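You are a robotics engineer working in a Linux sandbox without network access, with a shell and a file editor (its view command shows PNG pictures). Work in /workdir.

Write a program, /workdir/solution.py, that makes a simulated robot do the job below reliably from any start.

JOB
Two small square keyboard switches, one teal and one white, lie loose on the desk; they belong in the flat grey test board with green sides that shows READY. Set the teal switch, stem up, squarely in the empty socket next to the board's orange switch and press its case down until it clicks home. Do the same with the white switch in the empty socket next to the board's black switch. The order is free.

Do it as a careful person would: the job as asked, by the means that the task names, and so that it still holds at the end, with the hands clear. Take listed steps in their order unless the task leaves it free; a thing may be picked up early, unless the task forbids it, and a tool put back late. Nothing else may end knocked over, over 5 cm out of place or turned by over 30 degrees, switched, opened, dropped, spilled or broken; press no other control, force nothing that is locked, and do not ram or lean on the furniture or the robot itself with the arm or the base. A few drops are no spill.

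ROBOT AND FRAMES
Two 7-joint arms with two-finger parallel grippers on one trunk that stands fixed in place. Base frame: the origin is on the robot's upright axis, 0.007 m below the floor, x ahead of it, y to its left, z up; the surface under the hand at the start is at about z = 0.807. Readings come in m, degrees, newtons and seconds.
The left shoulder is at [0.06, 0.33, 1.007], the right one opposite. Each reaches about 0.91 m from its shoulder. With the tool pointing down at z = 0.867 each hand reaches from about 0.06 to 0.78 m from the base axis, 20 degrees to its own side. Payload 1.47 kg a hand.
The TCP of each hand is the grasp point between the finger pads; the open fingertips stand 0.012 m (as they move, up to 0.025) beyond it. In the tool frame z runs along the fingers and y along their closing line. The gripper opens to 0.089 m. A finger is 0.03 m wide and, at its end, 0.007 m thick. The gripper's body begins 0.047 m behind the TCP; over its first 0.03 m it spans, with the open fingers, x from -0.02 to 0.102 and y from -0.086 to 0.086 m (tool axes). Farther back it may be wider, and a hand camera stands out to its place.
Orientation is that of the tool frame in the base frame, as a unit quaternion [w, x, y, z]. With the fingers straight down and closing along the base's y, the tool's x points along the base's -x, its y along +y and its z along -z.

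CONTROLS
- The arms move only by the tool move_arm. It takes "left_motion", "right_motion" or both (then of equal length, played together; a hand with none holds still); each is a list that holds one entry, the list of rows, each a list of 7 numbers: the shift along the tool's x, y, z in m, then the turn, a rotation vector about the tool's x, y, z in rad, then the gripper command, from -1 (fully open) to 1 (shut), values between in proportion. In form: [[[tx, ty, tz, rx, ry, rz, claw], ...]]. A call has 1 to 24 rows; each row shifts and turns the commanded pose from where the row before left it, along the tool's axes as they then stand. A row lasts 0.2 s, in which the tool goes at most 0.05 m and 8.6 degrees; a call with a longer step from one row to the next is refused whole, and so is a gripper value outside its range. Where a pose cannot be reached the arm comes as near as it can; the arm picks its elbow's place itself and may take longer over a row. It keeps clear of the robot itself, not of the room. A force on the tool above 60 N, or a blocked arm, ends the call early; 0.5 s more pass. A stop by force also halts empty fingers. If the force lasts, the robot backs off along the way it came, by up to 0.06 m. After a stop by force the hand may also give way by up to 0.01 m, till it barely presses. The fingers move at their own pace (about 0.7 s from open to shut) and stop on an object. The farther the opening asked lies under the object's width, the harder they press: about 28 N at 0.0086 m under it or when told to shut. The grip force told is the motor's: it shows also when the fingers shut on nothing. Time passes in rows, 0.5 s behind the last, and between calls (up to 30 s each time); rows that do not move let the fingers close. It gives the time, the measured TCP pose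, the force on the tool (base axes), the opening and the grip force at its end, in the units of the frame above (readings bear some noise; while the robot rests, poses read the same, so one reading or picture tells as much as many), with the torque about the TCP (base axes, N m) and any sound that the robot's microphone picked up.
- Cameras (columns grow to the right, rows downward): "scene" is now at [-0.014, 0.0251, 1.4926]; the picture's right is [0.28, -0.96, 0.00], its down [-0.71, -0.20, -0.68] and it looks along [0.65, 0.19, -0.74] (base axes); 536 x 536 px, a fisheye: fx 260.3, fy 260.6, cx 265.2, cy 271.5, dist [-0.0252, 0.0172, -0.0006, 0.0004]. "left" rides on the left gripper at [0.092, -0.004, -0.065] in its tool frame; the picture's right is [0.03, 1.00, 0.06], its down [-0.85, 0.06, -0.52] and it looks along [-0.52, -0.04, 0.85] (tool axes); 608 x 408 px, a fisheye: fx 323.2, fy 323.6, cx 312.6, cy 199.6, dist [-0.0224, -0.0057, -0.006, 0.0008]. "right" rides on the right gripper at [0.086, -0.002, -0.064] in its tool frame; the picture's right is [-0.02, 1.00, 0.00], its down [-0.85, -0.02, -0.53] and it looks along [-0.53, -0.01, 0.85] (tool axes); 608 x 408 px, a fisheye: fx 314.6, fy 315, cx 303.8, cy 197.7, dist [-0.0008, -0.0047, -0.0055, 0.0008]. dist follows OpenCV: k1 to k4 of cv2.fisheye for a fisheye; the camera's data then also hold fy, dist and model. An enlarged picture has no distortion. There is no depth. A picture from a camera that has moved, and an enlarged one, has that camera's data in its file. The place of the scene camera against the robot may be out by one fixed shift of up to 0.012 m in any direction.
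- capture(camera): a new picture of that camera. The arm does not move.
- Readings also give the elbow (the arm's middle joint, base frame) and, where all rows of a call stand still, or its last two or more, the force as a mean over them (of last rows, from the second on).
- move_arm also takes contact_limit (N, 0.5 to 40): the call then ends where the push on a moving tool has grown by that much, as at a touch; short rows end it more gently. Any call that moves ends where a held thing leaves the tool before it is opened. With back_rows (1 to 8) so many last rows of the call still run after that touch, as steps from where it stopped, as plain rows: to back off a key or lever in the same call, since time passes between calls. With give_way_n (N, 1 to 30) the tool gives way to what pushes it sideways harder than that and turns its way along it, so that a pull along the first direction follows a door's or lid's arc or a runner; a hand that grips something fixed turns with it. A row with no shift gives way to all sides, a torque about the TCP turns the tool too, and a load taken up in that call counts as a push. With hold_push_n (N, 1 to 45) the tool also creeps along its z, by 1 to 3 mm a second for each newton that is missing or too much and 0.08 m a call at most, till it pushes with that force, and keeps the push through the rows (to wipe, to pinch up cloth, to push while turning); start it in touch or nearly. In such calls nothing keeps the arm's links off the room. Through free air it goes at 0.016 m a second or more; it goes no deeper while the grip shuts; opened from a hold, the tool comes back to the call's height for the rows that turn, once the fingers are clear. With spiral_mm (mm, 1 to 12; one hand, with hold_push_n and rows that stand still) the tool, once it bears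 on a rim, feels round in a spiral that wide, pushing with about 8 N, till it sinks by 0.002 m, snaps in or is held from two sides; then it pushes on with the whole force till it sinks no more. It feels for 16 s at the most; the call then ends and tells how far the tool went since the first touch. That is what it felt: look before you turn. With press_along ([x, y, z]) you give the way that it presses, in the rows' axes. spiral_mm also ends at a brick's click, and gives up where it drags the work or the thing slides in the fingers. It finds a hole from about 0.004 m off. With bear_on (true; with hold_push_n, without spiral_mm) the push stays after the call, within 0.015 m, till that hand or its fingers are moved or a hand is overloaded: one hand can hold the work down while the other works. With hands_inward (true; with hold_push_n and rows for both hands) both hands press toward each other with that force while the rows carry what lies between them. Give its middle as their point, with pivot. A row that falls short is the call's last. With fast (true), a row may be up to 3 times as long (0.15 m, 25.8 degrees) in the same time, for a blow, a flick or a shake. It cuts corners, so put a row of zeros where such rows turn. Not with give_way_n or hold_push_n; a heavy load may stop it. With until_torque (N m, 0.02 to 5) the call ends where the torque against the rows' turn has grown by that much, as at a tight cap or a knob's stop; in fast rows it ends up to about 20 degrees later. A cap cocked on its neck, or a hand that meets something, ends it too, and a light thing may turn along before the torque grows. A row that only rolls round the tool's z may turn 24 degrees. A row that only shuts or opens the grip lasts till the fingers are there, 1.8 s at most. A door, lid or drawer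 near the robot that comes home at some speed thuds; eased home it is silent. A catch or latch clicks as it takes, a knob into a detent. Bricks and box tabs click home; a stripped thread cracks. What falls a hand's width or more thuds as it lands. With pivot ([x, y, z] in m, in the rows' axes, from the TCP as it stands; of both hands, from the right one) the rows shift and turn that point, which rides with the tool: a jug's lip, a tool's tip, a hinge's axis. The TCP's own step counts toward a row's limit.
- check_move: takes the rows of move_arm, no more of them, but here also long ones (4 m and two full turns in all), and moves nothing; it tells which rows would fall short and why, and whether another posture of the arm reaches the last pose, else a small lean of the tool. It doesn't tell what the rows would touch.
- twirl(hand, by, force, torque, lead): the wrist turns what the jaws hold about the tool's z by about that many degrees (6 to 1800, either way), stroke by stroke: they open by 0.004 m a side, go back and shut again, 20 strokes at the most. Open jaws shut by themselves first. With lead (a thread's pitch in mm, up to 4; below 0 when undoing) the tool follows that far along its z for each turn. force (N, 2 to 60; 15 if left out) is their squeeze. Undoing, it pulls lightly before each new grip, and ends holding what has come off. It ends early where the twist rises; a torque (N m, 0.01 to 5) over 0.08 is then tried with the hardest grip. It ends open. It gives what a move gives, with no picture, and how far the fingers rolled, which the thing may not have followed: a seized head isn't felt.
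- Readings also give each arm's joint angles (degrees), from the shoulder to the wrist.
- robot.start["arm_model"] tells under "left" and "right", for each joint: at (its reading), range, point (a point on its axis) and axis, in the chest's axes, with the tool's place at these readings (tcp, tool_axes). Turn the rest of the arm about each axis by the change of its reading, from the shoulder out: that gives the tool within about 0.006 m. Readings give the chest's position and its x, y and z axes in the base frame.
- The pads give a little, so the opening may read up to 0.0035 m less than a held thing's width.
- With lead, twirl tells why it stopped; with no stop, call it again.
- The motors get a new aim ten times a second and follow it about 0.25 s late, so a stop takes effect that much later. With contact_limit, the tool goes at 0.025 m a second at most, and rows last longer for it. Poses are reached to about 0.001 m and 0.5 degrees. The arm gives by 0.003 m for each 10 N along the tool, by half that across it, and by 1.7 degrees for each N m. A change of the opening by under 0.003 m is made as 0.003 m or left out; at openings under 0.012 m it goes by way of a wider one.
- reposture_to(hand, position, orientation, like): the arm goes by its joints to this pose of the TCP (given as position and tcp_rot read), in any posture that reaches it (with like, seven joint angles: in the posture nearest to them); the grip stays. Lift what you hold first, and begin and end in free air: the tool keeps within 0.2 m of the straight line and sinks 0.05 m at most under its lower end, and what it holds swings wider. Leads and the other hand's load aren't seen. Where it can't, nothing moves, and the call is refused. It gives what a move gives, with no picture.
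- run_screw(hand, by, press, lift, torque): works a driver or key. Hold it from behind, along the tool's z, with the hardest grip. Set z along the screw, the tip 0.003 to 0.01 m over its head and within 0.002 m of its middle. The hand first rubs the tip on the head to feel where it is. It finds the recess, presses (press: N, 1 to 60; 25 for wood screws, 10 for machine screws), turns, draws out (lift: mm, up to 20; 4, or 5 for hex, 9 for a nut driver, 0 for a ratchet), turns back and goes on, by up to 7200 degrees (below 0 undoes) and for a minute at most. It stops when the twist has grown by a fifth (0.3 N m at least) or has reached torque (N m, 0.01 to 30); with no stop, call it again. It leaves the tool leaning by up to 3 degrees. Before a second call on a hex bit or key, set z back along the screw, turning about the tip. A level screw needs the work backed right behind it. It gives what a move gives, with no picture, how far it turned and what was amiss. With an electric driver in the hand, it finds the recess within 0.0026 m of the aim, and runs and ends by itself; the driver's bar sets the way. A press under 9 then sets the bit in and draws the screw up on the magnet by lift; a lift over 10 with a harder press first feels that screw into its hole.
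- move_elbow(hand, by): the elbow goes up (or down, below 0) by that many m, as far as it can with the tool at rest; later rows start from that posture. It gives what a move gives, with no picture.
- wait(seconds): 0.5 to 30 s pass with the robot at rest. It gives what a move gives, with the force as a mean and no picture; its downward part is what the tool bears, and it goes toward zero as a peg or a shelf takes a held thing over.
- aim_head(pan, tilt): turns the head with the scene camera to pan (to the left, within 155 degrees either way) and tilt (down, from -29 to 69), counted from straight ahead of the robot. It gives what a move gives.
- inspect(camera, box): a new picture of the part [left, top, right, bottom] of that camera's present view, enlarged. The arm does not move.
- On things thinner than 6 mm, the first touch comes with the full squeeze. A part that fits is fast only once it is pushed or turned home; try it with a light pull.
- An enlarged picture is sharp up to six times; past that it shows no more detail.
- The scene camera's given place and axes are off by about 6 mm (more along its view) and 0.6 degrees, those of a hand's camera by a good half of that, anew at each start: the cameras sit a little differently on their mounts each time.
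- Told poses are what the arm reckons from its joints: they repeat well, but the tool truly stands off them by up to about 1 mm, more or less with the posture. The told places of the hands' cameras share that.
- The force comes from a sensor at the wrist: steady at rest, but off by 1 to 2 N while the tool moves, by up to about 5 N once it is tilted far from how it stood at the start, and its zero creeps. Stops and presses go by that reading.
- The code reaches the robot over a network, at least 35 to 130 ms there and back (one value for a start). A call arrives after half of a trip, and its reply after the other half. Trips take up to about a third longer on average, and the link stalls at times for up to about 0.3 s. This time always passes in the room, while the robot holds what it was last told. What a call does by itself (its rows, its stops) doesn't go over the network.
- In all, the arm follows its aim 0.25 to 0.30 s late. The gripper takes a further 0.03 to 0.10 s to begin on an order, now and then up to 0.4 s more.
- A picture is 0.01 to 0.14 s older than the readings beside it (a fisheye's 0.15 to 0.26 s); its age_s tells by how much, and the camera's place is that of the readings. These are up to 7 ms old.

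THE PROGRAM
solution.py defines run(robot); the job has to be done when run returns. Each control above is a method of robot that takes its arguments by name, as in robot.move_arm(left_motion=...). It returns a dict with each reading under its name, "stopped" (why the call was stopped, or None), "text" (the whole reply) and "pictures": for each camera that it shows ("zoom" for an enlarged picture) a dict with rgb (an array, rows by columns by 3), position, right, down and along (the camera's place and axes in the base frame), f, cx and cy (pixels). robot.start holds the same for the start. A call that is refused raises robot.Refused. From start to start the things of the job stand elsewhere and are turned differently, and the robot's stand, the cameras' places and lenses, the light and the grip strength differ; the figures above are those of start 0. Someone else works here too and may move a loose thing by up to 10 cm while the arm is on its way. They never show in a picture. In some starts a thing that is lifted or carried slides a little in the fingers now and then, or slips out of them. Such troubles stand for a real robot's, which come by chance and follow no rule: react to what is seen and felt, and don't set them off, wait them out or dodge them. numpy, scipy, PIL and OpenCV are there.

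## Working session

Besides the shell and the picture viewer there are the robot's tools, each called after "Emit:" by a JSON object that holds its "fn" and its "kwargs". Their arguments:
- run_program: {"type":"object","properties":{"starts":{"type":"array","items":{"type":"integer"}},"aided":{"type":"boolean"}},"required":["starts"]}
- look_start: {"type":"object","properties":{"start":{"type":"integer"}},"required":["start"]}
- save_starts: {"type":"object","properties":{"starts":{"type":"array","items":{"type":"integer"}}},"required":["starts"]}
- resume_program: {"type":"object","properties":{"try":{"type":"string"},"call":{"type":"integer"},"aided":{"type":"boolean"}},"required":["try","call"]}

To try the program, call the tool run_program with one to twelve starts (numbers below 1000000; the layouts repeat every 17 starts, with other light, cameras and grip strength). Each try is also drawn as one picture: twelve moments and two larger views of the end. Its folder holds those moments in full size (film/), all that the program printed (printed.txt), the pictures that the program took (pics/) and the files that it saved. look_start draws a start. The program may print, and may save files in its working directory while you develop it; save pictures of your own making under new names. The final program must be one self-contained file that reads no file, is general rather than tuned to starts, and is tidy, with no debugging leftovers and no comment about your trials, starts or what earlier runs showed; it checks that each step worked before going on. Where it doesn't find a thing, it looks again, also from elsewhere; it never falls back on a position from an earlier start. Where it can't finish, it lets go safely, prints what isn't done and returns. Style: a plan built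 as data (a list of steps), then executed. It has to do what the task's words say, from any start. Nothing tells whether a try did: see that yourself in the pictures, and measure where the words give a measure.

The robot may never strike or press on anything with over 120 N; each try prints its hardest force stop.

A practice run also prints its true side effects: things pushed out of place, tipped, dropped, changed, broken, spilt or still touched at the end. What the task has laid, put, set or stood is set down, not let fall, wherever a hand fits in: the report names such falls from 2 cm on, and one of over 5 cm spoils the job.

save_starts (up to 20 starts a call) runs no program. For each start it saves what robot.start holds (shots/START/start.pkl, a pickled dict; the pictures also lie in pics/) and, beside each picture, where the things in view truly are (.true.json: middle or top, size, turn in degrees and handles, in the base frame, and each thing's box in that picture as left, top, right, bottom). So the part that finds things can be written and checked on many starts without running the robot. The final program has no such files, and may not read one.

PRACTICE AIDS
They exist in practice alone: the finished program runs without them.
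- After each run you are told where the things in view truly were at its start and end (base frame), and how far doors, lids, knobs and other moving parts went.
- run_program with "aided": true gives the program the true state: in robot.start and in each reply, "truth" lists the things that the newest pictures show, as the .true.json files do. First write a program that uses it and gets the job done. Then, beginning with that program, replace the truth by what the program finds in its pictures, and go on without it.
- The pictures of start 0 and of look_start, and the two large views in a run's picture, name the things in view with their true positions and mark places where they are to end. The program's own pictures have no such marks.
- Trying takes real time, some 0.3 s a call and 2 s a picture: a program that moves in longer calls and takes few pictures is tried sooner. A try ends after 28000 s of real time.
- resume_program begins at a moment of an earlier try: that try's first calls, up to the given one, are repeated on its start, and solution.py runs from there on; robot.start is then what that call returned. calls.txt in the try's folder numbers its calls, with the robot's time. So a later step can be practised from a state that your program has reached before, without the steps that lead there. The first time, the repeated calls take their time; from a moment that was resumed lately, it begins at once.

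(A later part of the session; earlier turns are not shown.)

```bash
cd /workdir; cat dev/core.py
```

```text
"""Seats the teal and the white keyboard switch in the test board.

Things are spotted by colour in top views of the desk, then measured by fitting their
edges in enlarged pictures from the hand's camera. Lengths are in metres and angles in
degrees; only the shapes are drawn in millimetres.
"""
from collections import namedtuple
from enum import IntEnum
from functools import cached_property
from itertools import product

import cv2
import numpy as np
from scipy.spatial import ConvexHull
from scipy.spatial.transform import Rotation

MM = 0.001
X, Y, Z = np.eye(3)

NEIGHBOURS = {"teal": "orange", "white": "black"}
TRIES = 10

DESK_HEIGHT = 0.8
DESK_MIDDLE = np.array([0.5, 0.05])
BOARD_HEIGHT = 20 * MM
SEAT_DEPTH = 3.5 * MM
CARRY_GAP = 20 * MM
HOVER_GAP = 40 * MM
TRAVEL_HEIGHT = DESK_HEIGHT + 0.11
SURVEY_HEIGHT = DESK_HEIGHT + 0.22

FULL_OPENING = 88.7 * MM
LOOK_OPENING = 34 * MM
PICK_OPENING = 24 * MM
PRESS_OPENING = 7 * MM
TCP_TO_TIPS = 24.7 * MM
TCP_TO_WRIST = 0.247
WRIST_REACH = 0.7

TOUCH_FORCE = 3
PRESS_FORCES = (12, 20, 28, 36, 45)


class Setback(Exception):
    """A step did not work."""


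# ---------------------------------------------------------------- geometry

def turn(axis, degrees=1.0):
    return Rotation.from_rotvec(degrees * axis, degrees=True).as_matrix()


def twist(axes):
    return Rotation.from_matrix(axes).as_rotvec(degrees=True)


def unit(vector):
    return vector / (np.linalg.norm(vector) + 1e-12)


def grid(half_x, half_y, step):
    x, y = np.meshgrid(*(step * np.arange(-round(half / step), round(half / step) + 1) for half in (half_x, half_y)))
    return np.dstack([x, y, 0 * x])


class Pose(namedtuple("Pose", "at axes")):
    """A frame; a @ b is the frame that lies at b within a."""

    def __matmul__(self, other):
        return Pose(self.outer(other.at), self.axes @ other.axes)

    def outer(self, points):
        return self.at + np.asarray(points) @ self.axes.T

    def inner(self, points):
        return (np.asarray(points) - self.at) @ self.axes

    def shifted(self, by):
        return Pose(self.at + by, self.axes)

    def at_height(self, z):
        return Pose(np.r_[self.at[:2], z], self.axes)

    def quarter_turns(self):
        return [Pose(self.at, self.axes @ turn(Z, angle)) for angle in (0, 90, 180, 270)]

    @property
    def inverse(self):
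        return Pose(-self.at @ self.axes, self.axes.T)

    @property
    def yaw(self):
        return np.degrees(np.arctan2(-self.axes[0, 1], self.axes[1, 1]))

    @property
    def tilt(self):
        return np.degrees(np.arccos(np.clip(self.axes[2, 2], -1, 1)))

    @property
    def level(self):
        return Pose(self.at, turn(Z, self.yaw))


# ---------------------------------------------------------------- shapes

def ring(half_x, half_y, z, x=0.0, y=0.0):
    return MM * np.array([[x + i * half_x, y + j * half_y, z] for i, j in ((-1, -1), (1, -1), (1, 1), (-1, 1))])


def block(half_x, half_y, low, high, x=0.0, y=0.0):
    return np.array([ring(half_x, half_y, z, x, y) for z in (low, high)])


def loop(corners):
    return list(zip(corners, np.roll(corners, -1, axis=0)))


class Shape:
    """The edges of convex solids and some loose lines, cut in pieces; screens only hide edges."""

    def __init__(self, solids=(), lines=(), screens=(), piece=1.2 * MM):
        lines = list(lines)
        for rings in solids:
            lines += [line for corners in rings for line in loop(corners)]
            lines += [line for low, high in zip(rings, rings[1:]) for line in zip(low, high)]
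        pieces = []
        for start, end in lines:
            cuts = np.linspace(start, end, 1 + max(1, round(np.linalg.norm(end - start) / piece)))
            pieces += zip(cuts, cuts[1:])
        self.pieces = np.array(pieces)
        self.points = self.pieces.mean(axis=1)
        self.hulls = [ConvexHull(np.vstack(rings)).equations for rings in (*solids, *screens)]

    def seen_from(self, eye):
        seen = np.ones(len(self.points), bool)
        for planes in self.hulls:
            outside = self.points @ planes[:, :3].T + planes[:, 3] + 0.02 * MM
            rate = (eye - self.points) @ planes[:, :3].T + 1e-12
            enter = np.where(rate < 0, -outside / rate, 0).max(axis=1)
            leave = np.where(rate > 0, -outside / rate, 1).min(axis=1)
            seen &= enter >= leave
        return self.pieces[seen]


# A switch's origin is under its foot; a socket's and the board's lie in the board's top.
SWITCH_PARTS = [block(7, 7, 0, 4.95),
                np.array([*block(7.8, 7.8, 4.95, 5.95), ring(5.5, 5.5, 12.45)]),
                block(2.15, 0.7, 12.45, 16.45),
                block(0.7, 2.15, 12.45, 16.45)]
SWITCH_MIDDLE = 8 * MM * Z
BOARD_TOP = ring(85, 42.5, 0)
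SOCKET_PLACES = [MM * np.array([x, 15, 0]) for x in (-60, -20, 20, 60)]
SOCKET_RIM = ring(8.4, 8.4, 0)
SOCKET_WALLS = [wall for side in (-12.4, 12.4) for wall in (block(4, 20, -5, 0, x=side), block(20, 4, -5, 0, y=side))]

SWITCH = Shape(SWITCH_PARTS)
HELD_SWITCH = Shape(SWITCH_PARTS, screens=[block(15, 4, 6.5, 40, y=side) for side in (-11.2, 11.2)])
SOCKET = Shape(lines=loop(SOCKET_RIM) + loop(SOCKET_RIM - 3.95 * MM * Z), screens=SOCKET_WALLS)
BOARD = Shape([part + place - SEAT_DEPTH * Z for place in SOCKET_PLACES[1:3] for part in SWITCH_PARTS[1:2]],
              [line for corners in (BOARD_TOP, ring(31.8, 9.8, 0.5, -30, -26),
                                    *(SOCKET_RIM + place for place in SOCKET_PLACES)) for line in loop(corners)],
              piece=4 * MM)


def finger_outline(opening):
    """The fingers' outline as their camera sees it, in the tool's frame."""
    one = MM * np.array([[(17.8, 3, 19.85), (17.8, 5.8, 19.85)], [(17.9, 6.15, 19), (17.9, 6.2, 11)],
                         [(-10, -0.5, 20.85), (11, -0.5, 20.95)], [(-11.6, -0.5, 19), (-11.7, -0.5, 0)],
                         [(10, 9, 11.25), (10, 11.5, 11.25)]]) + opening / 2 * Y
    return Shape(lines=[*one, *one * [1, -1, 1]])


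# ---------------------------------------------------------------- pictures

def sample(image, pixels):
    return cv2.remap(image, np.float32(pixels), None, cv2.INTER_LINEAR, borderMode=cv2.BORDER_REPLICATE)


def camera_of(picture):
    axes = np.array([picture[name] for name in ("right", "down", "along")]).T
    return Pose(np.array(picture["position"]), turn(twist(axes)))


class View:
    """A picture with its lens and the camera's pose."""

    def __init__(self, picture, camera=None):
        self.rgb = np.float32(picture["rgb"])
        self.camera = camera or camera_of(picture)
        self.focal = np.array([picture["f"], picture.get("fy", picture["f"])])
        self.centre = np.array([picture["cx"], picture["cy"]])
        self.dist = picture["dist"] if picture.get("model") == "fisheye" else None
        self.size = np.array(self.rgb.shape[1::-1])

    def project(self, points):
        local = self.camera.inner(points)
        flat, depth = local[..., :2], local[..., 2:]
        if self.dist is None:
            return self.centre + self.focal * flat / np.maximum(depth, 1e-6)
        radius = np.linalg.norm(flat, axis=-1, keepdims=True) + 1e-12
        angle = np.arctan2(radius, depth)
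        bent = angle * np.polyval([*self.dist[::-1], 1], angle ** 2)
        return self.centre + self.focal * flat / radius * bent

    def colours(self, points):
        return sample(self.rgb, self.project(points))

    def patch(self, pose, half):
        return np.median(self.colours(pose.outer(grid(half, half, MM))), axis=(0, 1))

    def trace(self, shape, pose):
        """The pieces in sight: their middles on the shape, and their ends, normals and lengths in the picture."""
        pieces = shape.seen_from(pose.inner(self.camera.at))
        ends = self.project(pose.outer(pieces))
        along = ends[:, 1] - ends[:, 0]
        lengths = np.linalg.norm(along, axis=1)
        keep = ((ends > 4) & (ends < self.size - 5)).all(axis=(1, 2)) & (lengths > 1.5)
        return pieces[keep].mean(axis=1), ends[keep], along[keep, ::-1] * [1, -1] / lengths[keep, None], lengths[keep]

    @cached_property
    def tones(self):
        """Brightness and two colour differences, each in units of its grain."""
        tones = cv2.GaussianBlur(self.rgb @ np.float32([[1, 1, 1], [1, -1, 0], [1, 1, -2]]).T, (0, 0), 0.8)
        grain = np.median(np.abs(np.diff(tones, axis=1)), axis=(0, 1))
        return np.float32(tones / np.maximum(1.5 * grain, [1.0, 0.4, 0.7]))

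    @cached_property
    def edge_ways(self):
        """The edges' directions at half size, as doubled angles so that their sign drops out."""
        down, right = np.gradient(cv2.pyrDown(self.tones), axis=(0, 1))
        xx, yy, xy = (right ** 2).sum(axis=2), (down ** 2).sum(axis=2), (right * down).sum(axis=2)
        ways = np.dstack([xx - yy, 2 * xy]) / (xx + yy + 16)[..., None]
        return cv2.GaussianBlur(ways, (0, 0), 1) - cv2.GaussianBlur(ways, (0, 0), 5)


# ---------------------------------------------------------------- spotting by colour

def spot_board(view):
    """The rough pose at which the desk looks most like the board."""
    def tones(rgb):
        return np.float32(np.log(rgb + 20) @ [[0.3, 2], [0.4, -1], [0.3, -1]])

    step = 3 * MM
    places = grid(0.096, 0.054, step) / MM
    drawing = np.full(places.shape, [160.0, 120, 90])
    for x, y, half_x, half_y, rgb in [(0, 0, 85, 42.5, (115, 110, 105)), (60, -26, 8, 8, (170, 160, 140)),
                                      (-30, -26, 32, 10, (35, 35, 40)), (-30, -26, 26, 5, (160, 165, 175)),
                                      (-60, 15, 8.4, 8.4, (45, 60, 50)), (60, 15, 8.4, 8.4, (45, 60, 50)),
                                      (-20, 15, 8, 8, (160, 105, 60)), (20, 15, 8, 8, (42, 40, 38))]:
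        drawing[(np.abs(places - [x, y, 0]) <= [half_x, half_y, 0]).all(axis=2)] = rgb
    pattern = tones(cv2.GaussianBlur(drawing, (0, 0), 0.8))
    desk = grid(0.4, 0.4, step)
    found = []
    for yaw in range(0, 360, 6):
        frame = Pose(np.r_[DESK_MIDDLE, DESK_HEIGHT + BOARD_HEIGHT], turn(Z, yaw))
        scores = cv2.matchTemplate(tones(view.colours(frame.outer(desk))), pattern, cv2.TM_CCOEFF_NORMED)
        _, score, _, (column, row) = cv2.minMaxLoc(scores)
        found.append((score, Pose(frame.outer(desk[row, column] - MM * places[0, 0]), frame.axes)))
    return ranked(found)[0][1]


def over_board(board, points):
    return (np.abs(board.inner(points)[..., :2]) < BOARD_TOP[2, :2]).all(axis=-1)


def spot_switches(view, colour, near, board):
    """The places round that point where a patch of a switch's size and colour stands out from a plain ground."""
    places = grid(0.38, 0.46, 2 * MM) + [*DESK_MIDDLE, board.at[2] - 5 * MM]
    weights = {"teal": (-1, 0.6, 0.4), "white": (-0.4, 0, 1)}[colour]
    tone = cv2.blur(np.log(view.colours(places) + 20) @ np.float32(weights), (5, 5))
    circle = [np.rint(11 * turn(Z, angle)[0, :2]).astype(int) for angle in range(0, 360, 30)]
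    around = np.sort([np.roll(tone, step, (0, 1)) for step in circle], axis=0)
    standing = (tone - around[-2]) / (around[-2] - around[3] + 0.05)
    standing /= 1 + (np.linalg.norm(places[..., :2] - near, axis=2) / 0.25) ** 2 + 2 * over_board(board, places)
    peaks = (standing == cv2.dilate(standing, np.ones((15, 15)))) & (standing > 0.15)
    return places[peaks][np.argsort(-standing[peaks])[:5]]


def colour_of(view, switch, grey):
    """The name of a switch's colour, judged against what the camera makes of the board's grey."""
    red, green, blue = view.patch(switch.shifted(11 * MM * switch.axes[:, 2]), 4 * MM) / grey
    if red > 1.4 * blue:
        return "orange"
    if green < 0.7:
        return "black"
    return "teal" if red < 0.4 * (green + blue) else "white"


# ---------------------------------------------------------------- measuring by edges

def ranked(scored):
    return sorted(scored, key=lambda entry: -entry[0])


def slide(view, shape, pose, reach):
    """Shifts the pose across the view to where the shape's edges match best; gives a score too."""
    middles, ends, normals, lengths = view.trace(shape, pose)
    if len(middles) < 8:
        return 0.0, pose
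    cell = 2 * view.camera.inner(pose.outer(middles.mean(axis=0)))[2] / view.focal[0]
    span = int(reach / cell) + 1
    spots = np.rint(np.linspace(ends[:, 0], ends[:, 1], 9)[1::2] / 2).astype(int)
    low, high = spots.min(axis=(0, 1)), spots.max(axis=(0, 1)) + 1
    ways = np.stack([normals[:, 0] ** 2 - normals[:, 1] ** 2, 2 * normals.prod(axis=1)], axis=1)
    stencil = np.zeros((*(high - low)[::-1], 2), np.float32)
    np.add.at(stencil, (spots[..., 1] - low[1], spots[..., 0] - low[0]), ways * lengths[:, None] / lengths.sum())
    field = np.pad(view.edge_ways, ((span, span), (span, span), (0, 0)))
    field = field[low[1]:high[1] + 2 * span, low[0]:high[0] + 2 * span]
    _, score, _, best = cv2.minMaxLoc(cv2.matchTemplate(field, stencil, cv2.TM_CCORR))
    return score, pose.shifted(view.camera.axes[:, :2] @ (np.array(best) - span) * cell)


def nearest_edges(view, ends, normals, reach):
    """For each piece, how many pixels along its normal an edge lies, and how clear that is (0 to 1)."""
    steps = np.arange(-reach - 2.0, reach + 2.1, 0.5)
    spots = np.linspace(ends[:, 0], ends[:, 1], 11)[1::2, :, None] + steps[:, None] * normals[:, None]
    profile = np.mean([sample(view.tones, row) for row in spots], axis=0)
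    slope = np.linalg.norm(profile[:, 4:] - profile[:, :-4], axis=2) / 2
    before, here, after, steps = slope[:, :-4], slope[:, 2:-2], slope[:, 4:], steps[4:-4]
    peaks = (here >= slope[:, 1:-3]) & (here >= slope[:, 3:-1]) & (2 * here > 1.04 * (before + after))
    clarity = peaks * here ** 2 / (here ** 2 + 9)
    best = (np.arange(len(ends)), (clarity * np.exp(-(steps / reach) ** 2)).argmax(axis=1))
    fraction = (after - before)[best] / np.maximum(2 * (2 * here - before - after)[best], 1e-6)
    return steps[best[1]] + np.clip(fraction, -0.5, 0.5), clarity[best]


def settle(view, shape, guess, tilt):
    """Draws a near pose onto the edges; gives the share of the outline that then lies on an edge too."""
    def posed(change):
        return Pose(guess.at + MM * change[:3], turn(change[3:]) @ guess.axes)

    stiffness = np.array([10.0, 10, 10, tilt, tilt, 10]) ** -2
    change = np.zeros(6)
    for reach in (8, 6, 4, 3, 2, 2):
        middles, ends, normals, lengths = view.trace(shape, posed(change))
        if len(middles) < 8:
            return 0.0, guess
        offsets, clarity = nearest_edges(view, ends, normals, reach)
        nudged = np.array([view.project(posed(change + nudge).outer(middles)) for nudge in 0.01 * np.eye(6)])
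        rates = ((nudged - view.project(posed(change).outer(middles))) * normals).sum(axis=2) / 0.01
        misses = offsets
        for _ in range(5):
            weighted = rates * clarity * lengths / 8 / (misses ** 2 + (reach / 4) ** 2)
            step = np.linalg.solve(weighted @ rates.T + np.diag(stiffness), weighted @ offsets - stiffness * change)
< truncated lines 347-416 >
... Pose(start.at + done * shift, start.axes @ turn(spin, done))
                self.aim = self.pose if "measured" in reply["stopped"] else on_the_way
                return reply["stopped"]
        self.aim = goal
        return None

    def go(self, goal, opening=None, pace=0.035):
        """A move through free air. Rows start from the arm's aim, whose reckoning is drawn toward the readings."""
        for _ in range(3):
            stopped = self.move(goal, opening, min(pace, 3 * MM + np.linalg.norm(goal.at - self.aim.at) / 3))
            miss = self.aim.inverse @ self.pose
            if not stopped and np.linalg.norm(miss.at) < 2.5 * MM and np.linalg.norm(twist(miss.axes)) < 1.5:
                self.aim = self.aim @ Pose(miss.at / 4, turn(twist(miss.axes) / 4))
                return
            self.aim = self.pose
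            if stopped:
                raise Setback(stopped)
        raise Setback("the arm does not reach")

    def touch(self, goal):
        """Feels its way toward the goal; tells whether it met something."""
        return bool(self.move(goal, pace=2.5 * MM, contact_limit=TOUCH_FORCE))

    def press(self, force):
        """Pushes straight down with that force, giving way sideways so as not to shove the work."""
        still = [0, 0, 0, 0, 0, 0, self.claw]
        self.read(self.robot.move_arm(**{f"{self.side}_motion": [[still] * 8]}, hold_push_n=force,
                                      press_along=(-Z @ self.pose.axes).tolist(), give_way_n=max(3, force / 3)))
        self.aim = self.pose

    def rise(self, height):
        if self.aim.at[2] < height - MM:
            self.go(self.aim.at_height(height))

    def travel(self, goal, opening):
        """Takes the empty hand to the goal, above everything that lies on the desk."""
        self.rise(TRAVEL_HEIGHT)
        if goal.at[2] < TRAVEL_HEIGHT:
            self.go(goal.at_height(TRAVEL_HEIGHT), opening)
        self.go(goal, opening)

    def park(self):
        self.travel(Pose(self.shoulder + [0.22, 0, 0.07], turn(Y, 180)), self.opening)

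    def rest(self):
        """Waits until the arm has stopped swaying."""
        for _ in range(6):
            before = self.pose.at
            self.read(self.robot.wait(seconds=0.5))
            if np.linalg.norm(self.pose.at - before) < 0.3 * MM:
                break

    def look(self):
        return View(self.robot.capture(camera=self.side)["pictures"][self.side], self.pose @ self.mount)

    def zoom(self, point, radius):
        """An enlarged picture of what lies within that radius of the point."""
        self.rest()
        camera = self.pose @ self.mount
        local = camera.inner(point)
        half = int(np.clip(self.wide.focal[0] * radius / np.linalg.norm(local), 45, 200))
        middle = np.clip(self.wide.project(self.wide.camera.outer(local)), half, self.wide.size - half).astype(int)
        reply = self.robot.inspect(camera=self.side, box=np.r_[middle - half, middle + half].tolist())
        return View(reply["pictures"]["zoom"], camera)

    def calibrate(self):
        """Finds how the camera truly sits on the hand, from where it sees the fingers."""
        view = self.zoom(self.pose.outer([0.005, 0, 0.018]), 0.035)
        share, tool = fit(view, finger_outline(self.width), [self.pose], 12 * MM, tilt=0.3)
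        if share > 0.8:
            self.mount = tool.inverse @ view.camera


# ---------------------------------------------------------------- the steps

class Stage(IntEnum):
    LOOSE, HELD, INSERTED, CLICKED, CHECKED = range(5)


class Switch:
    """What is known of one switch that is to be seated."""

    def __init__(self, colour, neighbour):
        self.colour, self.neighbour = colour, neighbour
        self.pose = None
        self.stage = Stage.LOOSE
        self.tries = TRIES


def grip_with(lean):
    """A switch's pose in the tool's frame, held by its case with its foot standing out below the fingers."""
    tips = MM * (7 * Z + np.sin(np.radians(lean)) * np.array([25, 0, 7]))
    return (Pose(tips, turn(Y, 180 - lean)) @ Pose(-TCP_TO_TIPS * Z, np.eye(3))).inverse


class Job:
    """The steps of the job, and what they have found out so far."""

    def __init__(self, robot):
        self.robot = robot
        self.hands = [Hand(robot, "left"), Hand(robot, "right")]
        self.hand = self.hands[0]
        self.board = spot_board(View(robot.start["pictures"]["scene"]))
        self.grey = self.sockets = self.grip = self.seat = None

    def look_round(self, near):
        """Wide views of the desk: first of the given place, then from elsewhere."""
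        for place in [near, *(DESK_MIDDLE + [(0, 0.2), (0.1, -0.15), (-0.15, 0), (0.1, 0.1), (-0.15, 0.25)])]:
            tool = Pose(np.r_[np.clip(place - [0.03, 0], [0.3, -0.1], [0.58, 0.3]), SURVEY_HEIGHT], turn(Y, 180))
            while not self.hand.reaches(tool):
                tool = tool.shifted(0.02 * unit(self.hand.shoulder - tool.at))
            self.hand.travel(tool, LOOK_OPENING)
            if not self.hand.calibrated:
                self.hand.calibrate()
            yield self.hand.look()

    def make_room(self, _):
        self.hands[1].park()

    def find_board(self, _):
        for wide in self.look_round(self.board.at[:2]):
            rough = spot_board(wide)
            view = self.hand.zoom(rough.at, 0.11)
            share, board = fit(view, BOARD, turned(rough, Z, (-4, -2, 0, 2, 4)), 15 * MM)
            grey = view.patch(board, 40 * MM)
            places = [Pose(board.outer(place), board.level.axes) for place in SOCKET_PLACES]
            sockets = {colour_of(view, places[fitted].shifted(-SEAT_DEPTH * Z), grey): places[empty]
                       for fitted, empty in ((1, 0), (2, 3))}
            if share > 0.5 and set(sockets) == set(NEIGHBOURS.values()):
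                self.board, self.grey, self.sockets = board, grey, sockets
                return
        raise Setback("it is not to be seen")

    def measure(self, guesses, reach):
        """The pose of a switch near the guesses, or None, and its colour."""
        view = self.hand.zoom(guesses[0].outer(SWITCH_MIDDLE), 14 * MM + reach)
        share, pose = fit(view, SWITCH, guesses, reach, tilt=1)
        return (pose, colour_of(view, pose, self.grey)) if share > 0.55 else (None, None)

    def find_switch(self, switch):
        near = switch.pose.at[:2] if switch.pose else DESK_MIDDLE
        for wide in self.look_round(near):
            for place in spot_switches(wide, switch.colour, near, self.board):
                pose, colour = self.measure(turned(Pose(place - SWITCH_MIDDLE, np.eye(3)), Z, range(0, 90, 9)), 14 * MM)
                if colour == switch.colour:
                    switch.pose = pose
                    return
        raise Setback("it is not to be seen")

    def remeasure(self, switch, reach):
        pose, _ = self.measure(turned(switch.pose, Z, (-6, 0, 6)), reach)
        if pose is None:
            raise Setback("it is no longer where it was")
        switch.pose = pose

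    def in_socket(self, pose):
        offset = self.seat.inner(pose.at)
        return np.linalg.norm(offset[:2]) < 8 * MM and offset[2] < -1.3 * MM

    def crowding(self, tool):
        """How much of the board lies where the open fingers would be."""
        x, y, z = tool.inner(self.board.outer(BOARD.points)).T
        return np.sum((np.abs(x) < 18 * MM) & (np.abs(y) < PICK_OPENING / 2 + 16 * MM) & (z < TCP_TO_TIPS - 2 * MM))

    def choose_grip(self, switch):
        """Picks the hand, lean and turns that leave the fingers room and reach both switch and socket."""
        ways = []
        for hand, lean, pose, seat in product(self.hands, (0, 8, 15), switch.pose.quarter_turns(),
                                              self.sockets[switch.neighbour].quarter_turns()):
            grip = grip_with(lean)
            if hand.reaches(pose @ grip.inverse) and hand.reaches(seat @ grip.inverse):
                cost = (100 * self.crowding(pose @ grip.inverse) + 15 * lean + 60 * (hand is not self.hand)
                        + abs(pose.yaw) + abs(seat.yaw))
                ways.append((-cost, hand, grip, pose, seat))
        if not ways:
            raise Setback("no hand reaches both it and its socket")
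        _, hand, self.grip, switch.pose, self.seat = ranked(ways)[0]
        if hand is not self.hand:
            self.hand.park()
            self.hand = hand

    def tool_at(self, pose, above=0.0):
        """The tool's pose that has the switch, in the present grip, so far above the given pose."""
        return pose.shifted(above * Z) @ self.grip.inverse

    def approach(self, switch):
        self.hand.travel(self.tool_at(switch.pose, HOVER_GAP), LOOK_OPENING)
        self.hand.calibrate()
        if not self.hand.calibrated:
            raise Setback("the camera does not make out the fingers")
        self.remeasure(switch, 12 * MM)
        switch.stage = max(switch.stage, Stage.INSERTED) if self.in_socket(switch.pose) else Stage.LOOSE

    def pick_up(self, switch):
        hand = self.hand
        hand.go(self.tool_at(switch.pose, 20 * MM), PICK_OPENING)
        if hand.touch(self.tool_at(switch.pose)):
            raise Setback("the fingers met something on the way down")
        self.remeasure(switch, 2 * MM)
        hand.move(hand.aim, opening=0)
        if not 13 * MM < hand.width < 17 * MM:
            raise Setback("the fingers did not shut on its case")
        self.grip = hand.pose.inverse @ switch.pose
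        hand.clicked = False

    def carry_over(self, place):
        """Takes the held switch over a place, just high enough to clear the board's switches."""
        self.hand.go(self.tool_at(place.at_height(self.seat.at[2] + CARRY_GAP)), pace=0.025)
        if not self.hand.holding:
            raise Setback("it slipped out of the fingers")

    def line_up(self):
        """Holds the switch above its socket and measures both in one picture."""
        self.carry_over(self.seat)
        view = self.hand.zoom(self.seat.at + 15 * MM * Z, 26 * MM)
        share, seat = fit(view, SOCKET, [self.seat], 8 * MM)
        if share < 0.65:
            raise Setback("the empty socket is no longer where it was")
        share, held = fit(view, HELD_SWITCH, turned(self.hand.pose @ self.grip, Y, (-10, 0, 10)), 6 * MM, tilt=3)
        if share < 0.5:
            raise Setback("it does not sit squarely in the fingers")
        self.seat, self.grip = seat.level, self.hand.pose.inverse @ held

    def set_in(self, switch):
        hand = self.hand
        self.carry_over(switch.pose)
        for _ in range(TRIES):
            self.line_up()
            hand.go(self.tool_at(self.seat, 4 * MM))
            met = hand.touch(self.tool_at(self.seat, -7 * MM))
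            if met and hand.holding and self.in_socket(hand.pose @ self.grip):
                switch.pose = hand.pose @ self.grip
                return
        raise Setback("it keeps landing on the socket's rim")

    def press_home(self, switch):
        """Presses the case down: by the grip, or else with the fingertips on either side of the stem."""
        hand = self.hand
        if not hand.holding:
            hand.clicked = False
            hand.go(self.tool_at(switch.pose, 16 * MM), PRESS_OPENING)
            if not hand.touch(self.tool_at(switch.pose)):
                raise Setback("the fingertips did not meet its case")
        for force in PRESS_FORCES:
            if not hand.clicked:
                hand.press(force)
        hand.press(1)
        if not hand.clicked:
            raise Setback("it did not click")

    def let_go(self, switch):
        """Frees the hand; a switch that it still carries is first set down where it was taken."""
        hand = self.hand
        if hand.opening == 0 and switch.stage >= Stage.HELD and not self.in_socket(hand.pose @ self.grip):
            if hand.holding:
                self.carry_over(hand.pose @ self.grip)
                self.carry_over(switch.pose)
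                hand.touch(self.tool_at(switch.pose, -5 * MM))
            switch.pose, switch.stage = hand.pose @ self.grip, Stage.LOOSE
        if hand.opening == 0:
            hand.move(hand.aim, PICK_OPENING)
        hand.rise(self.board.at[2] + TCP_TO_TIPS + HOVER_GAP)

    def check(self, switch):
        self.let_go(switch)
        self.remeasure(switch, 10 * MM)
        if not self.in_socket(switch.pose):
            raise Setback("it is not in its socket")

    def withdraw(self, _):
        self.hand.park()


# ---------------------------------------------------------------- the plan

Step = namedtuple("Step", "title action switch outcome", defaults=(None, None))


def build_plan(switches):
    plan = [Step("make room", Job.make_room)]
    for switch in switches:
        name = f"the {switch.colour} switch"
        plan += [Step("find the board", Job.find_board, switch),
                 Step(f"find {name}", Job.find_switch, switch),
                 Step(f"choose a grip on {name}", Job.choose_grip, switch),
                 Step(f"go to {name}", Job.approach, switch),
                 Step(f"pick up {name}", Job.pick_up, switch, Stage.HELD),
                 Step(f"set {name} in its socket", Job.set_in, switch, Stage.INSERTED),
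                 Step(f"press {name} home", Job.press_home, switch, Stage.CLICKED),
                 Step(f"release and check {name}", Job.check, switch, Stage.CHECKED)]
    return plan + [Step("take the hand away", Job.withdraw)]


def attempt(step, job):
    """Does a step, unless its outcome holds already; tells whether it worked."""
    if step.outcome and step.switch.stage >= step.outcome:
        return True
    try:
        step.action(job, step.switch)
    except (Setback, job.robot.Refused) as trouble:
        print(f"Could not {step.title}: {trouble}")
        return False
    if step.outcome:
        step.switch.stage = step.outcome
    return True


def execute(plan, job):
    """Does the steps in turn. After a setback the hand is freed and that switch's steps begin anew."""
    waiting = list(plan)
    while waiting:
        step = waiting.pop(0)
        switch = step.switch
        if attempt(step, job) or switch is None:
            continue
        for _ in range(3):
            if attempt(Step("free the hand", Job.let_go, switch), job):
                break
        switch.tries -= 1
        again = [other for other in plan if other.switch is switch and switch.tries > 0]
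        waiting = again + [other for other in waiting if other.switch is not switch]


def run(robot):
    switches = [Switch(colour, neighbour) for colour, neighbour in NEIGHBOURS.items()]
    execute(build_plan(switches), Job(robot))
    for switch in switches:
        verdict = "Done" if switch.stage == Stage.CHECKED else f"NOT done (it is {switch.stage.name.lower()})"
        print(f"{verdict}: seating the {switch.colour} switch next to the {switch.neighbour} one.")
```

```bash
cd /workdir; cat dev/hooks.py; cat dev/build.sh; cat dev/load.py dev/ed.py dev/m.py; cat runs/014_start37/log.txt | head -40; cat runs/014_start37/printed.txt | head -20
```

```text
# ======== development hooks
import pickle as _pk, sys as _sys
np.set_printoptions(suppress=True, precision=1, linewidth=200)
_S = dict(truth=[], n=0, ims=[], t=0, call=0)
_log = open('log.txt', 'w')
def _p(*a): print(*a, file=_log, flush=True)
class _Robot:
    def __init__(s, r): s.r = r; s.start = r.start; s.Refused = r.Refused
    def __getattr__(s, name):
        def call(**k):
            r = getattr(s.r, name)(**k); _S['call'] += 1
            if r.get('truth'): _S['truth'] = r['truth']
            pass
            if name == 'inspect': _S['pic'] = r['pictures']['zoom']
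            if name == 'move_arm':
                h = 'left' if 'left_motion' in k else 'right'; _S['t'] = r['time']
                _p('   ', _S['call'], h[0], len(k[h + '_motion'][0]), 'CL' if 'contact_limit' in k else '', r['time'], r[h + '_position'], 'F', r[h + '_ft_force'], 'w', r[h + '_grip_width'], r[h + '_grip_force'], (r['stopped'] or '')[:90], r.get('heard', ''))
            return r
        return call
_fit = fit
def fit(view, shape, guesses, reach, *a, **k):
    share, pose = _fit(view, shape, guesses, reach, *a, **k)
    name = next((n for n, v in globals().items() if v is shape), 'FINGERS'); err = ''
    T = _S['truth']; sw = [t for t in T if t['name'] == 'hot-swap switch']; bo = [t for t in T if t['name'] == 'hot-swap board']
    if 'SWITCH' in name and sw:
        c = pose.outer(.0082 * Z); t = min(sw, key=lambda t: np.linalg.norm(c - t['centre']))
        err = f"err {(c - t['centre']) * 1000} yaw {(pose.yaw - t['yaw'] + 45) % 90 - 45:.1f} truetilt {t['tilt']}"
    elif name in ('BOARD', 'SOCKET') and bo:
        B = Pose(np.array(bo[0]['centre']) + .01 * Z, turn(Z, bo[0]['yaw']))
        c = B.at if name == 'BOARD' else min(B.outer(SOCKET_PLACES), key=lambda p: np.linalg.norm(p - pose.at))
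        err = f"err {(pose.at - c) * 1000} yaw {(pose.yaw - B.yaw + 45) % 90 - 45:.1f}"
    g = guesses[len(guesses) // 2]
    _p(f"  fit{_S['n']} {name} {share:.2f} at {pose.at * 1000} yaw {pose.yaw:.1f} tilt {pose.tilt:.1f} d {g.inner(pose.at) * 1000} {twist(g.axes.T @ pose.axes)} {err}")
    im = np.uint8(view.rgb).copy()
    for p, q in view.trace(shape, pose)[1]:
        cv2.line(im, tuple(np.int32((p * .7 + q * .3) * 16)), tuple(np.int32((p * .3 + q * .7) * 16)), (255, 0, 255), 1, cv2.LINE_AA, 4)
    cv2.putText(im, f"{_S['n']} {name} {share:.2f}", (5, 24), 0, .8, (255, 255, 0), 2)
    cv2.imwrite(f"fit{_S['n']:03d}.jpg", im[..., ::-1])
    _pk.dump(dict(name=name, pic=_S['pic'], camera=tuple(view.camera), guesses=[tuple(g) for g in guesses], reach=reach, a=a, k=k, pose=tuple(pose), share=share, truth=T), open(f"fit{_S['n']:03d}.pkl", 'wb'))
    _S['n'] += 1
    return share, pose
_bp = build_plan
def build_plan(*a):
    def wrap(st):
        def act(job, sw):
            _p('STEP', st.title)
            try: return st.action(job, sw)
            except Exception as e: _p('SETBACK', st.title, e); raise
        return st._replace(action=act)
    return [wrap(st) for st in _bp(*a)]
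_run = run
def run(robot):
    _run(_Robot(robot)); print('time', _S['t'], 'fits', _S['n'])
cd /workdir && cat dev/core.py dev/hooks.py $1 > solution.py
import sys; sys.path.insert(0,'dev')
import core
from core import *
import pickle,glob
np.set_printoptions(suppress=True,precision=2,linewidth=190)
def load(pat,names=None):
    for f in sorted(glob.glob(f'runs/{pat}/fit*.pkl')):
        d=pickle.load(open(f,'rb'))
        if names and d['name'] not in names: continue
        d['f']=f[5:-4]; d['v']=View(d['pic'],Pose(*d['camera'])); d['pose']=Pose(*d['pose']); d['guesses']=[Pose(*g) for g in d['guesses']]
        yield d
class Ed:
    def __enter__(s): s.s=open('/workdir/dev/core.py').read(); return s
    def __exit__(s,t,*a):
        if t is None: open('/workdir/dev/core.py','w').write(s.s)
    def rep(s,a,b):
        assert a in s.s,a
        s.s=s.s.replace(a,b)
    def between(s,a,b,new):
        i=s.s.index(a); j=s.s.index(b,i); s.s=s.s[:i]+new+s.s[j:]
import sys,cv2,numpy as np
ims=[];D=None
for a in sys.argv[1:]:
    if not a.isdigit(): D=a; continue
    im=cv2.imread(f'runs/{D}/fit{int(a):03d}.jpg'); ims.append(cv2.resize(im,(500,500),interpolation=cv2.INTER_AREA))
n=3 if len(ims)<=6 else 4
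while len(ims)%n: ims.append(ims[0]*0)
cv2.imwrite('dev/a.png',np.vstack([np.hstack(ims[i:i+n]) for i in range(0,len(ims),n)]))
STEP make room
    1 r 14  4.1 [0.2795, -0.3299, 1.0759] F [0.2, -0.3, 0.7] w 0.0889 0.0  
STEP find the board
    2 l 15  7.5 [0.4651, -0.0104, 1.0171] F [0.1, -0.1, 0.2] w 0.0346 0.0  
    3 l 3  8.7 [0.4648, -0.0121, 1.0167] F [-0.4, 0.0, 0.0] w 0.0346 0.1  
    4 l 3  9.7 [0.4645, -0.0141, 1.0157] F [0.0, 0.0, 0.4] w 0.0346 0.1  
SETBACK find the board the arm does not reach
STEP find the board
    5 l 3  10.8 [0.4633, -0.0161, 1.0154] F [-0.1, -0.4, 0.0] w 0.0346 0.0  
    6 l 3  11.8 [0.4647, -0.0161, 1.0162] F [-0.1, -0.2, 0.0] w 0.0346 0.0  
    7 l 3  12.9 [0.4644, -0.0174, 1.0152] F [-0.1, -0.3, -0.1] w 0.0346 0.0  
SETBACK find the board the arm does not reach
STEP find the board
    8 l 3  13.9 [0.464, -0.0184, 1.015] F [0.1, -0.5, -0.3] w 0.0346 0.1  
    9 l 3  14.9 [0.4628, -0.0192, 1.0142] F [-0.1, -0.2, -0.1] w 0.0346 0.0  
    10 l 3  15.9 [0.4626, -0.0201, 1.0135] F [0.0, -0.4, 0.0] w 0.0346 0.1  
SETBACK find the board the arm does not reach
STEP find the board
    11 l 3  16.9 [0.4626, -0.02, 1.0135] F [0.1, -0.4, 0.2] w 0.0346 0.2  
    12 l 3  17.9 [0.4624, -0.0212, 1.0132] F [0.1, -0.1, -0.1] w 0.0346 0.1  
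    13 l 3  18.9 [0.4621, -0.021, 1.0123] F [-0.2, -0.2, 0.0] w 0.0346 0.1  
SETBACK find the board the arm does not reach
STEP find the board
    14 l 3  19.9 [0.4619, -0.0222, 1.0123] F [0.0, -0.1, 0.1] w 0.0346 0.1  
    15 l 3  20.9 [0.462, -0.0221, 1.0123] F [-0.1, -0.2, 0.0] w 0.0346 0.0  
    16 l 3  21.9 [0.4622, -0.021, 1.0132] F [-0.5, 0.2, 0.1] w 0.0346 0.0  
SETBACK find the board the arm does not reach
STEP find the board
    17 l 3  22.9 [0.4636, -0.0202, 1.0145] F [0.1, 0.0, 0.3] w 0.0346 0.2  
    18 l 3  23.9 [0.4636, -0.0203, 1.0145] F [0.0, 0.0, 0.4] w 0.0346 0.1  
    19 l 3  24.9 [0.4635, -0.0204, 1.0145] F [0.1, 0.2, 0.0] w 0.0346 0.2  
SETBACK find the board the arm does not reach
STEP find the board
    20 l 3  25.9 [0.4629, -0.0206, 1.0138] F [0.0, 0.2, 0.3] w 0.0346 0.2  
    21 l 3  26.9 [0.4626, -0.0215, 1.014] F [-0.1, 0.0, 0.0] w 0.0346 0.0  
    22 l 3  27.9 [0.4627, -0.0216, 1.0126] F [0.1, 0.2, 0.2] w 0.0346 0.1  
SETBACK find the board the arm does not reach
STEP find the board
    23 l 3  28.9 [0.4624, -0.0223, 1.0128] F [0.1, -0.1, 0.1] w 0.0346 0.2  
    24 l 3  29.9 [0.4623, -0.0225, 1.0117] F [0.1, 0.0, 0.2] w 0.0346 0.0  
Could not find the board: the arm does not reach
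Could not find the board: the arm does not reach
Could not find the board: the arm does not reach
Could not find the board: the arm does not reach
Could not find the board: the arm does not reach
Could not find the board: the arm does not reach
Could not find the board: the arm does not reach
Could not find the board: the arm does not reach
Could not find the board: the arm does not reach
Could not find the board: the arm does not reach
Could not find the board: the arm does not reach
Could not find the board: the arm does not reach
Could not find the board: the arm does not reach
Could not find the board: the arm does not reach
Could not find the board: the arm does not reach
Could not find the board: the arm does not reach
Could not find the board: the arm does not reach
Could not find the board: the arm does not reach
Could not find the board: the arm does not reach
Could not find the board: the arm does not reach
```

```bash
cd /workdir; sed -n 345,420p dev/core.py; ls runs/014_start37 runs/014_start37/*/ | head -40; head -c 2500 runs/014_start37/calls.txt
```

```text
            step = np.linalg.solve(weighted @ rates.T + np.diag(stiffness), weighted @ offsets - stiffness * change)
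            misses = offsets - step @ rates
        change = change + step
    return np.average((clarity > 0.25) & (np.abs(misses) < 0.8), weights=lengths), posed(change)


def fit(view, shape, guesses, reach, tilt=0.5):
    """The shape's best pose within reach of the guesses, whose tilt may be that far off; with its share of edges."""
    slid = ranked(slide(view, shape, guess.shifted(depth * unit(guess.at - view.camera.at)), reach)
                  for guess in guesses for depth in np.linspace(-reach, reach, 5))
    return ranked(settle(view, shape, pose, tilt) for _, pose in slid[:5])[0]


def turned(pose, axis, angles):
    return [Pose(pose.at, pose.axes @ turn(axis, angle)) for angle in angles]


# ---------------------------------------------------------------- the hands

class Hand:
    """One arm with its gripper and camera."""

    def __init__(self, robot, side):
        self.robot, self.side = robot, side
        self.outward = 1 if side == "left" else -1
        self.shoulder = np.array([0.06, 0.33 * self.outward, 1.007])
        self.opening = FULL_OPENING
        self.clicked = False
        self.read(robot.start)
        self.aim = self.pose
        self.wide = View(robot.start["pictures"][side])
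        self.mount = self.told_mount = self.pose.inverse @ self.wide.camera

    def read(self, reply):
        w, x, y, z = reply[f"{self.side}_tcp_rot"]
        self.pose = Pose(np.array(reply[f"{self.side}_position"]), Rotation.from_quat([x, y, z, w]).as_matrix())
        self.width = reply[f"{self.side}_grip_width"]
        self.clicked |= any(sound in str(reply.get("heard")) for sound in ("snap", "click"))

    @property
    def claw(self):
        return 1 - 2 * self.opening / FULL_OPENING

    @property
    def holding(self):
        return self.opening == 0 and self.width > 2.5 * MM

    @property
    def calibrated(self):
        return self.mount is not self.told_mount

    def reaches(self, tool):
        stretch = np.linalg.norm(tool.outer(-TCP_TO_WRIST * Z) - self.shoulder)
        return stretch < WRIST_REACH and -55 < self.outward * tool.yaw < 110

    def move(self, goal, opening=None, pace=0.035, **options):
        """Eases straight to the goal, by rows no longer than the pace; gives the reason if it was stopped."""
        if opening is not None:
            self.opening = opening
        start = self.aim
        shift, spin = goal.at - start.at, twist(start.axes.T @ goal.axes)
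        count = 1 + int(np.pi / 2 * max(np.linalg.norm(shift) / pace, np.linalg.norm(spin) / 8))
        parts = (1 - np.cos(np.linspace(0, np.pi, count + 1))) / 2
        rows = [np.r_[part * shift @ start.axes @ turn(spin, done), part * np.radians(spin), self.claw].tolist()
                for done, part in zip(parts, np.diff(parts))]
        for first in range(0, count, 24):
            reply = self.robot.move_arm(**{f"{self.side}_motion": [rows[first:first + 24]]}, **options)
            self.read(reply)
            if reply["stopped"]:
                done = np.clip((self.pose.at - start.at) @ shift / (shift @ shift + 1e-12), 0, 1)
                on_the_way = Pose(start.at + done * shift, start.axes @ turn(spin, done))
                self.aim = self.pose if "measured" in reply["stopped"] else on_the_way
                return reply["stopped"]
        self.aim = goal
        return None

runs/014_start37:
calls.txt
film
film.png
log.txt
pics
printed.txt
solution.py

runs/014_start37/film/:
00_0s.png
01_7s.png
02_18s.png
03_24s.png
04_29s.png
05_34s.png
06_45s.png
07_50s.png
08_55s.png
09_60s.png
10_71s.png
11_71s.png

runs/014_start37/pics/:
000_left.json
000_left.png
000_right.json
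000_right.png
000_scene.json
000_scene.png
1 4.1 s move_arm
2 7.5 s move_arm
3 8.7 s move_arm
4 9.7 s move_arm
5 10.8 s move_arm
6 11.8 s move_arm
7 12.9 s move_arm
8 13.9 s move_arm
9 14.9 s move_arm
10 15.9 s move_arm
11 16.9 s move_arm
12 17.9 s move_arm
13 18.9 s move_arm
14 19.9 s move_arm
15 20.9 s move_arm
16 21.9 s move_arm
17 22.9 s move_arm
18 23.9 s move_arm
19 24.9 s move_arm
20 25.9 s move_arm
21 26.9 s move_arm
22 27.9 s move_arm
23 28.9 s move_arm
24 29.9 s move_arm
25 30.9 s move_arm
26 31.9 s move_arm
27 32.9 s move_arm
28 33.9 s move_arm
29 34.9 s move_arm
30 35.9 s move_arm
31 36.7 s move_arm
32 37.5 s move_arm
33 38.5 s move_arm
34 39.5 s move_arm
35 40.5 s move_arm
36 41.5 s move_arm
37 42.6 s move_arm
38 43.6 s move_arm
39 44.6 s move_arm
40 45.6 s move_arm
41 46.6 s move_arm
42 47.6 s move_arm
43 48.6 s move_arm
44 49.6 s move_arm
45 50.6 s move_arm
46 51.6 s move_arm
47 52.6 s move_arm
48 53.6 s move_arm
49 54.6 s move_arm
50 55.6 s move_arm
51 56.6 s move_arm
52 57.6 s move_arm
53 58.6 s move_arm
54 59.6 s move_arm
55 60.7 s move_arm
56 61.7 s move_arm
57 62.7 s move_arm
58 63.7 s move_arm
59 64.7 s move_arm
60 65.7 s move_arm
61 66.7 s move_arm
62 70.9 s move_arm
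```

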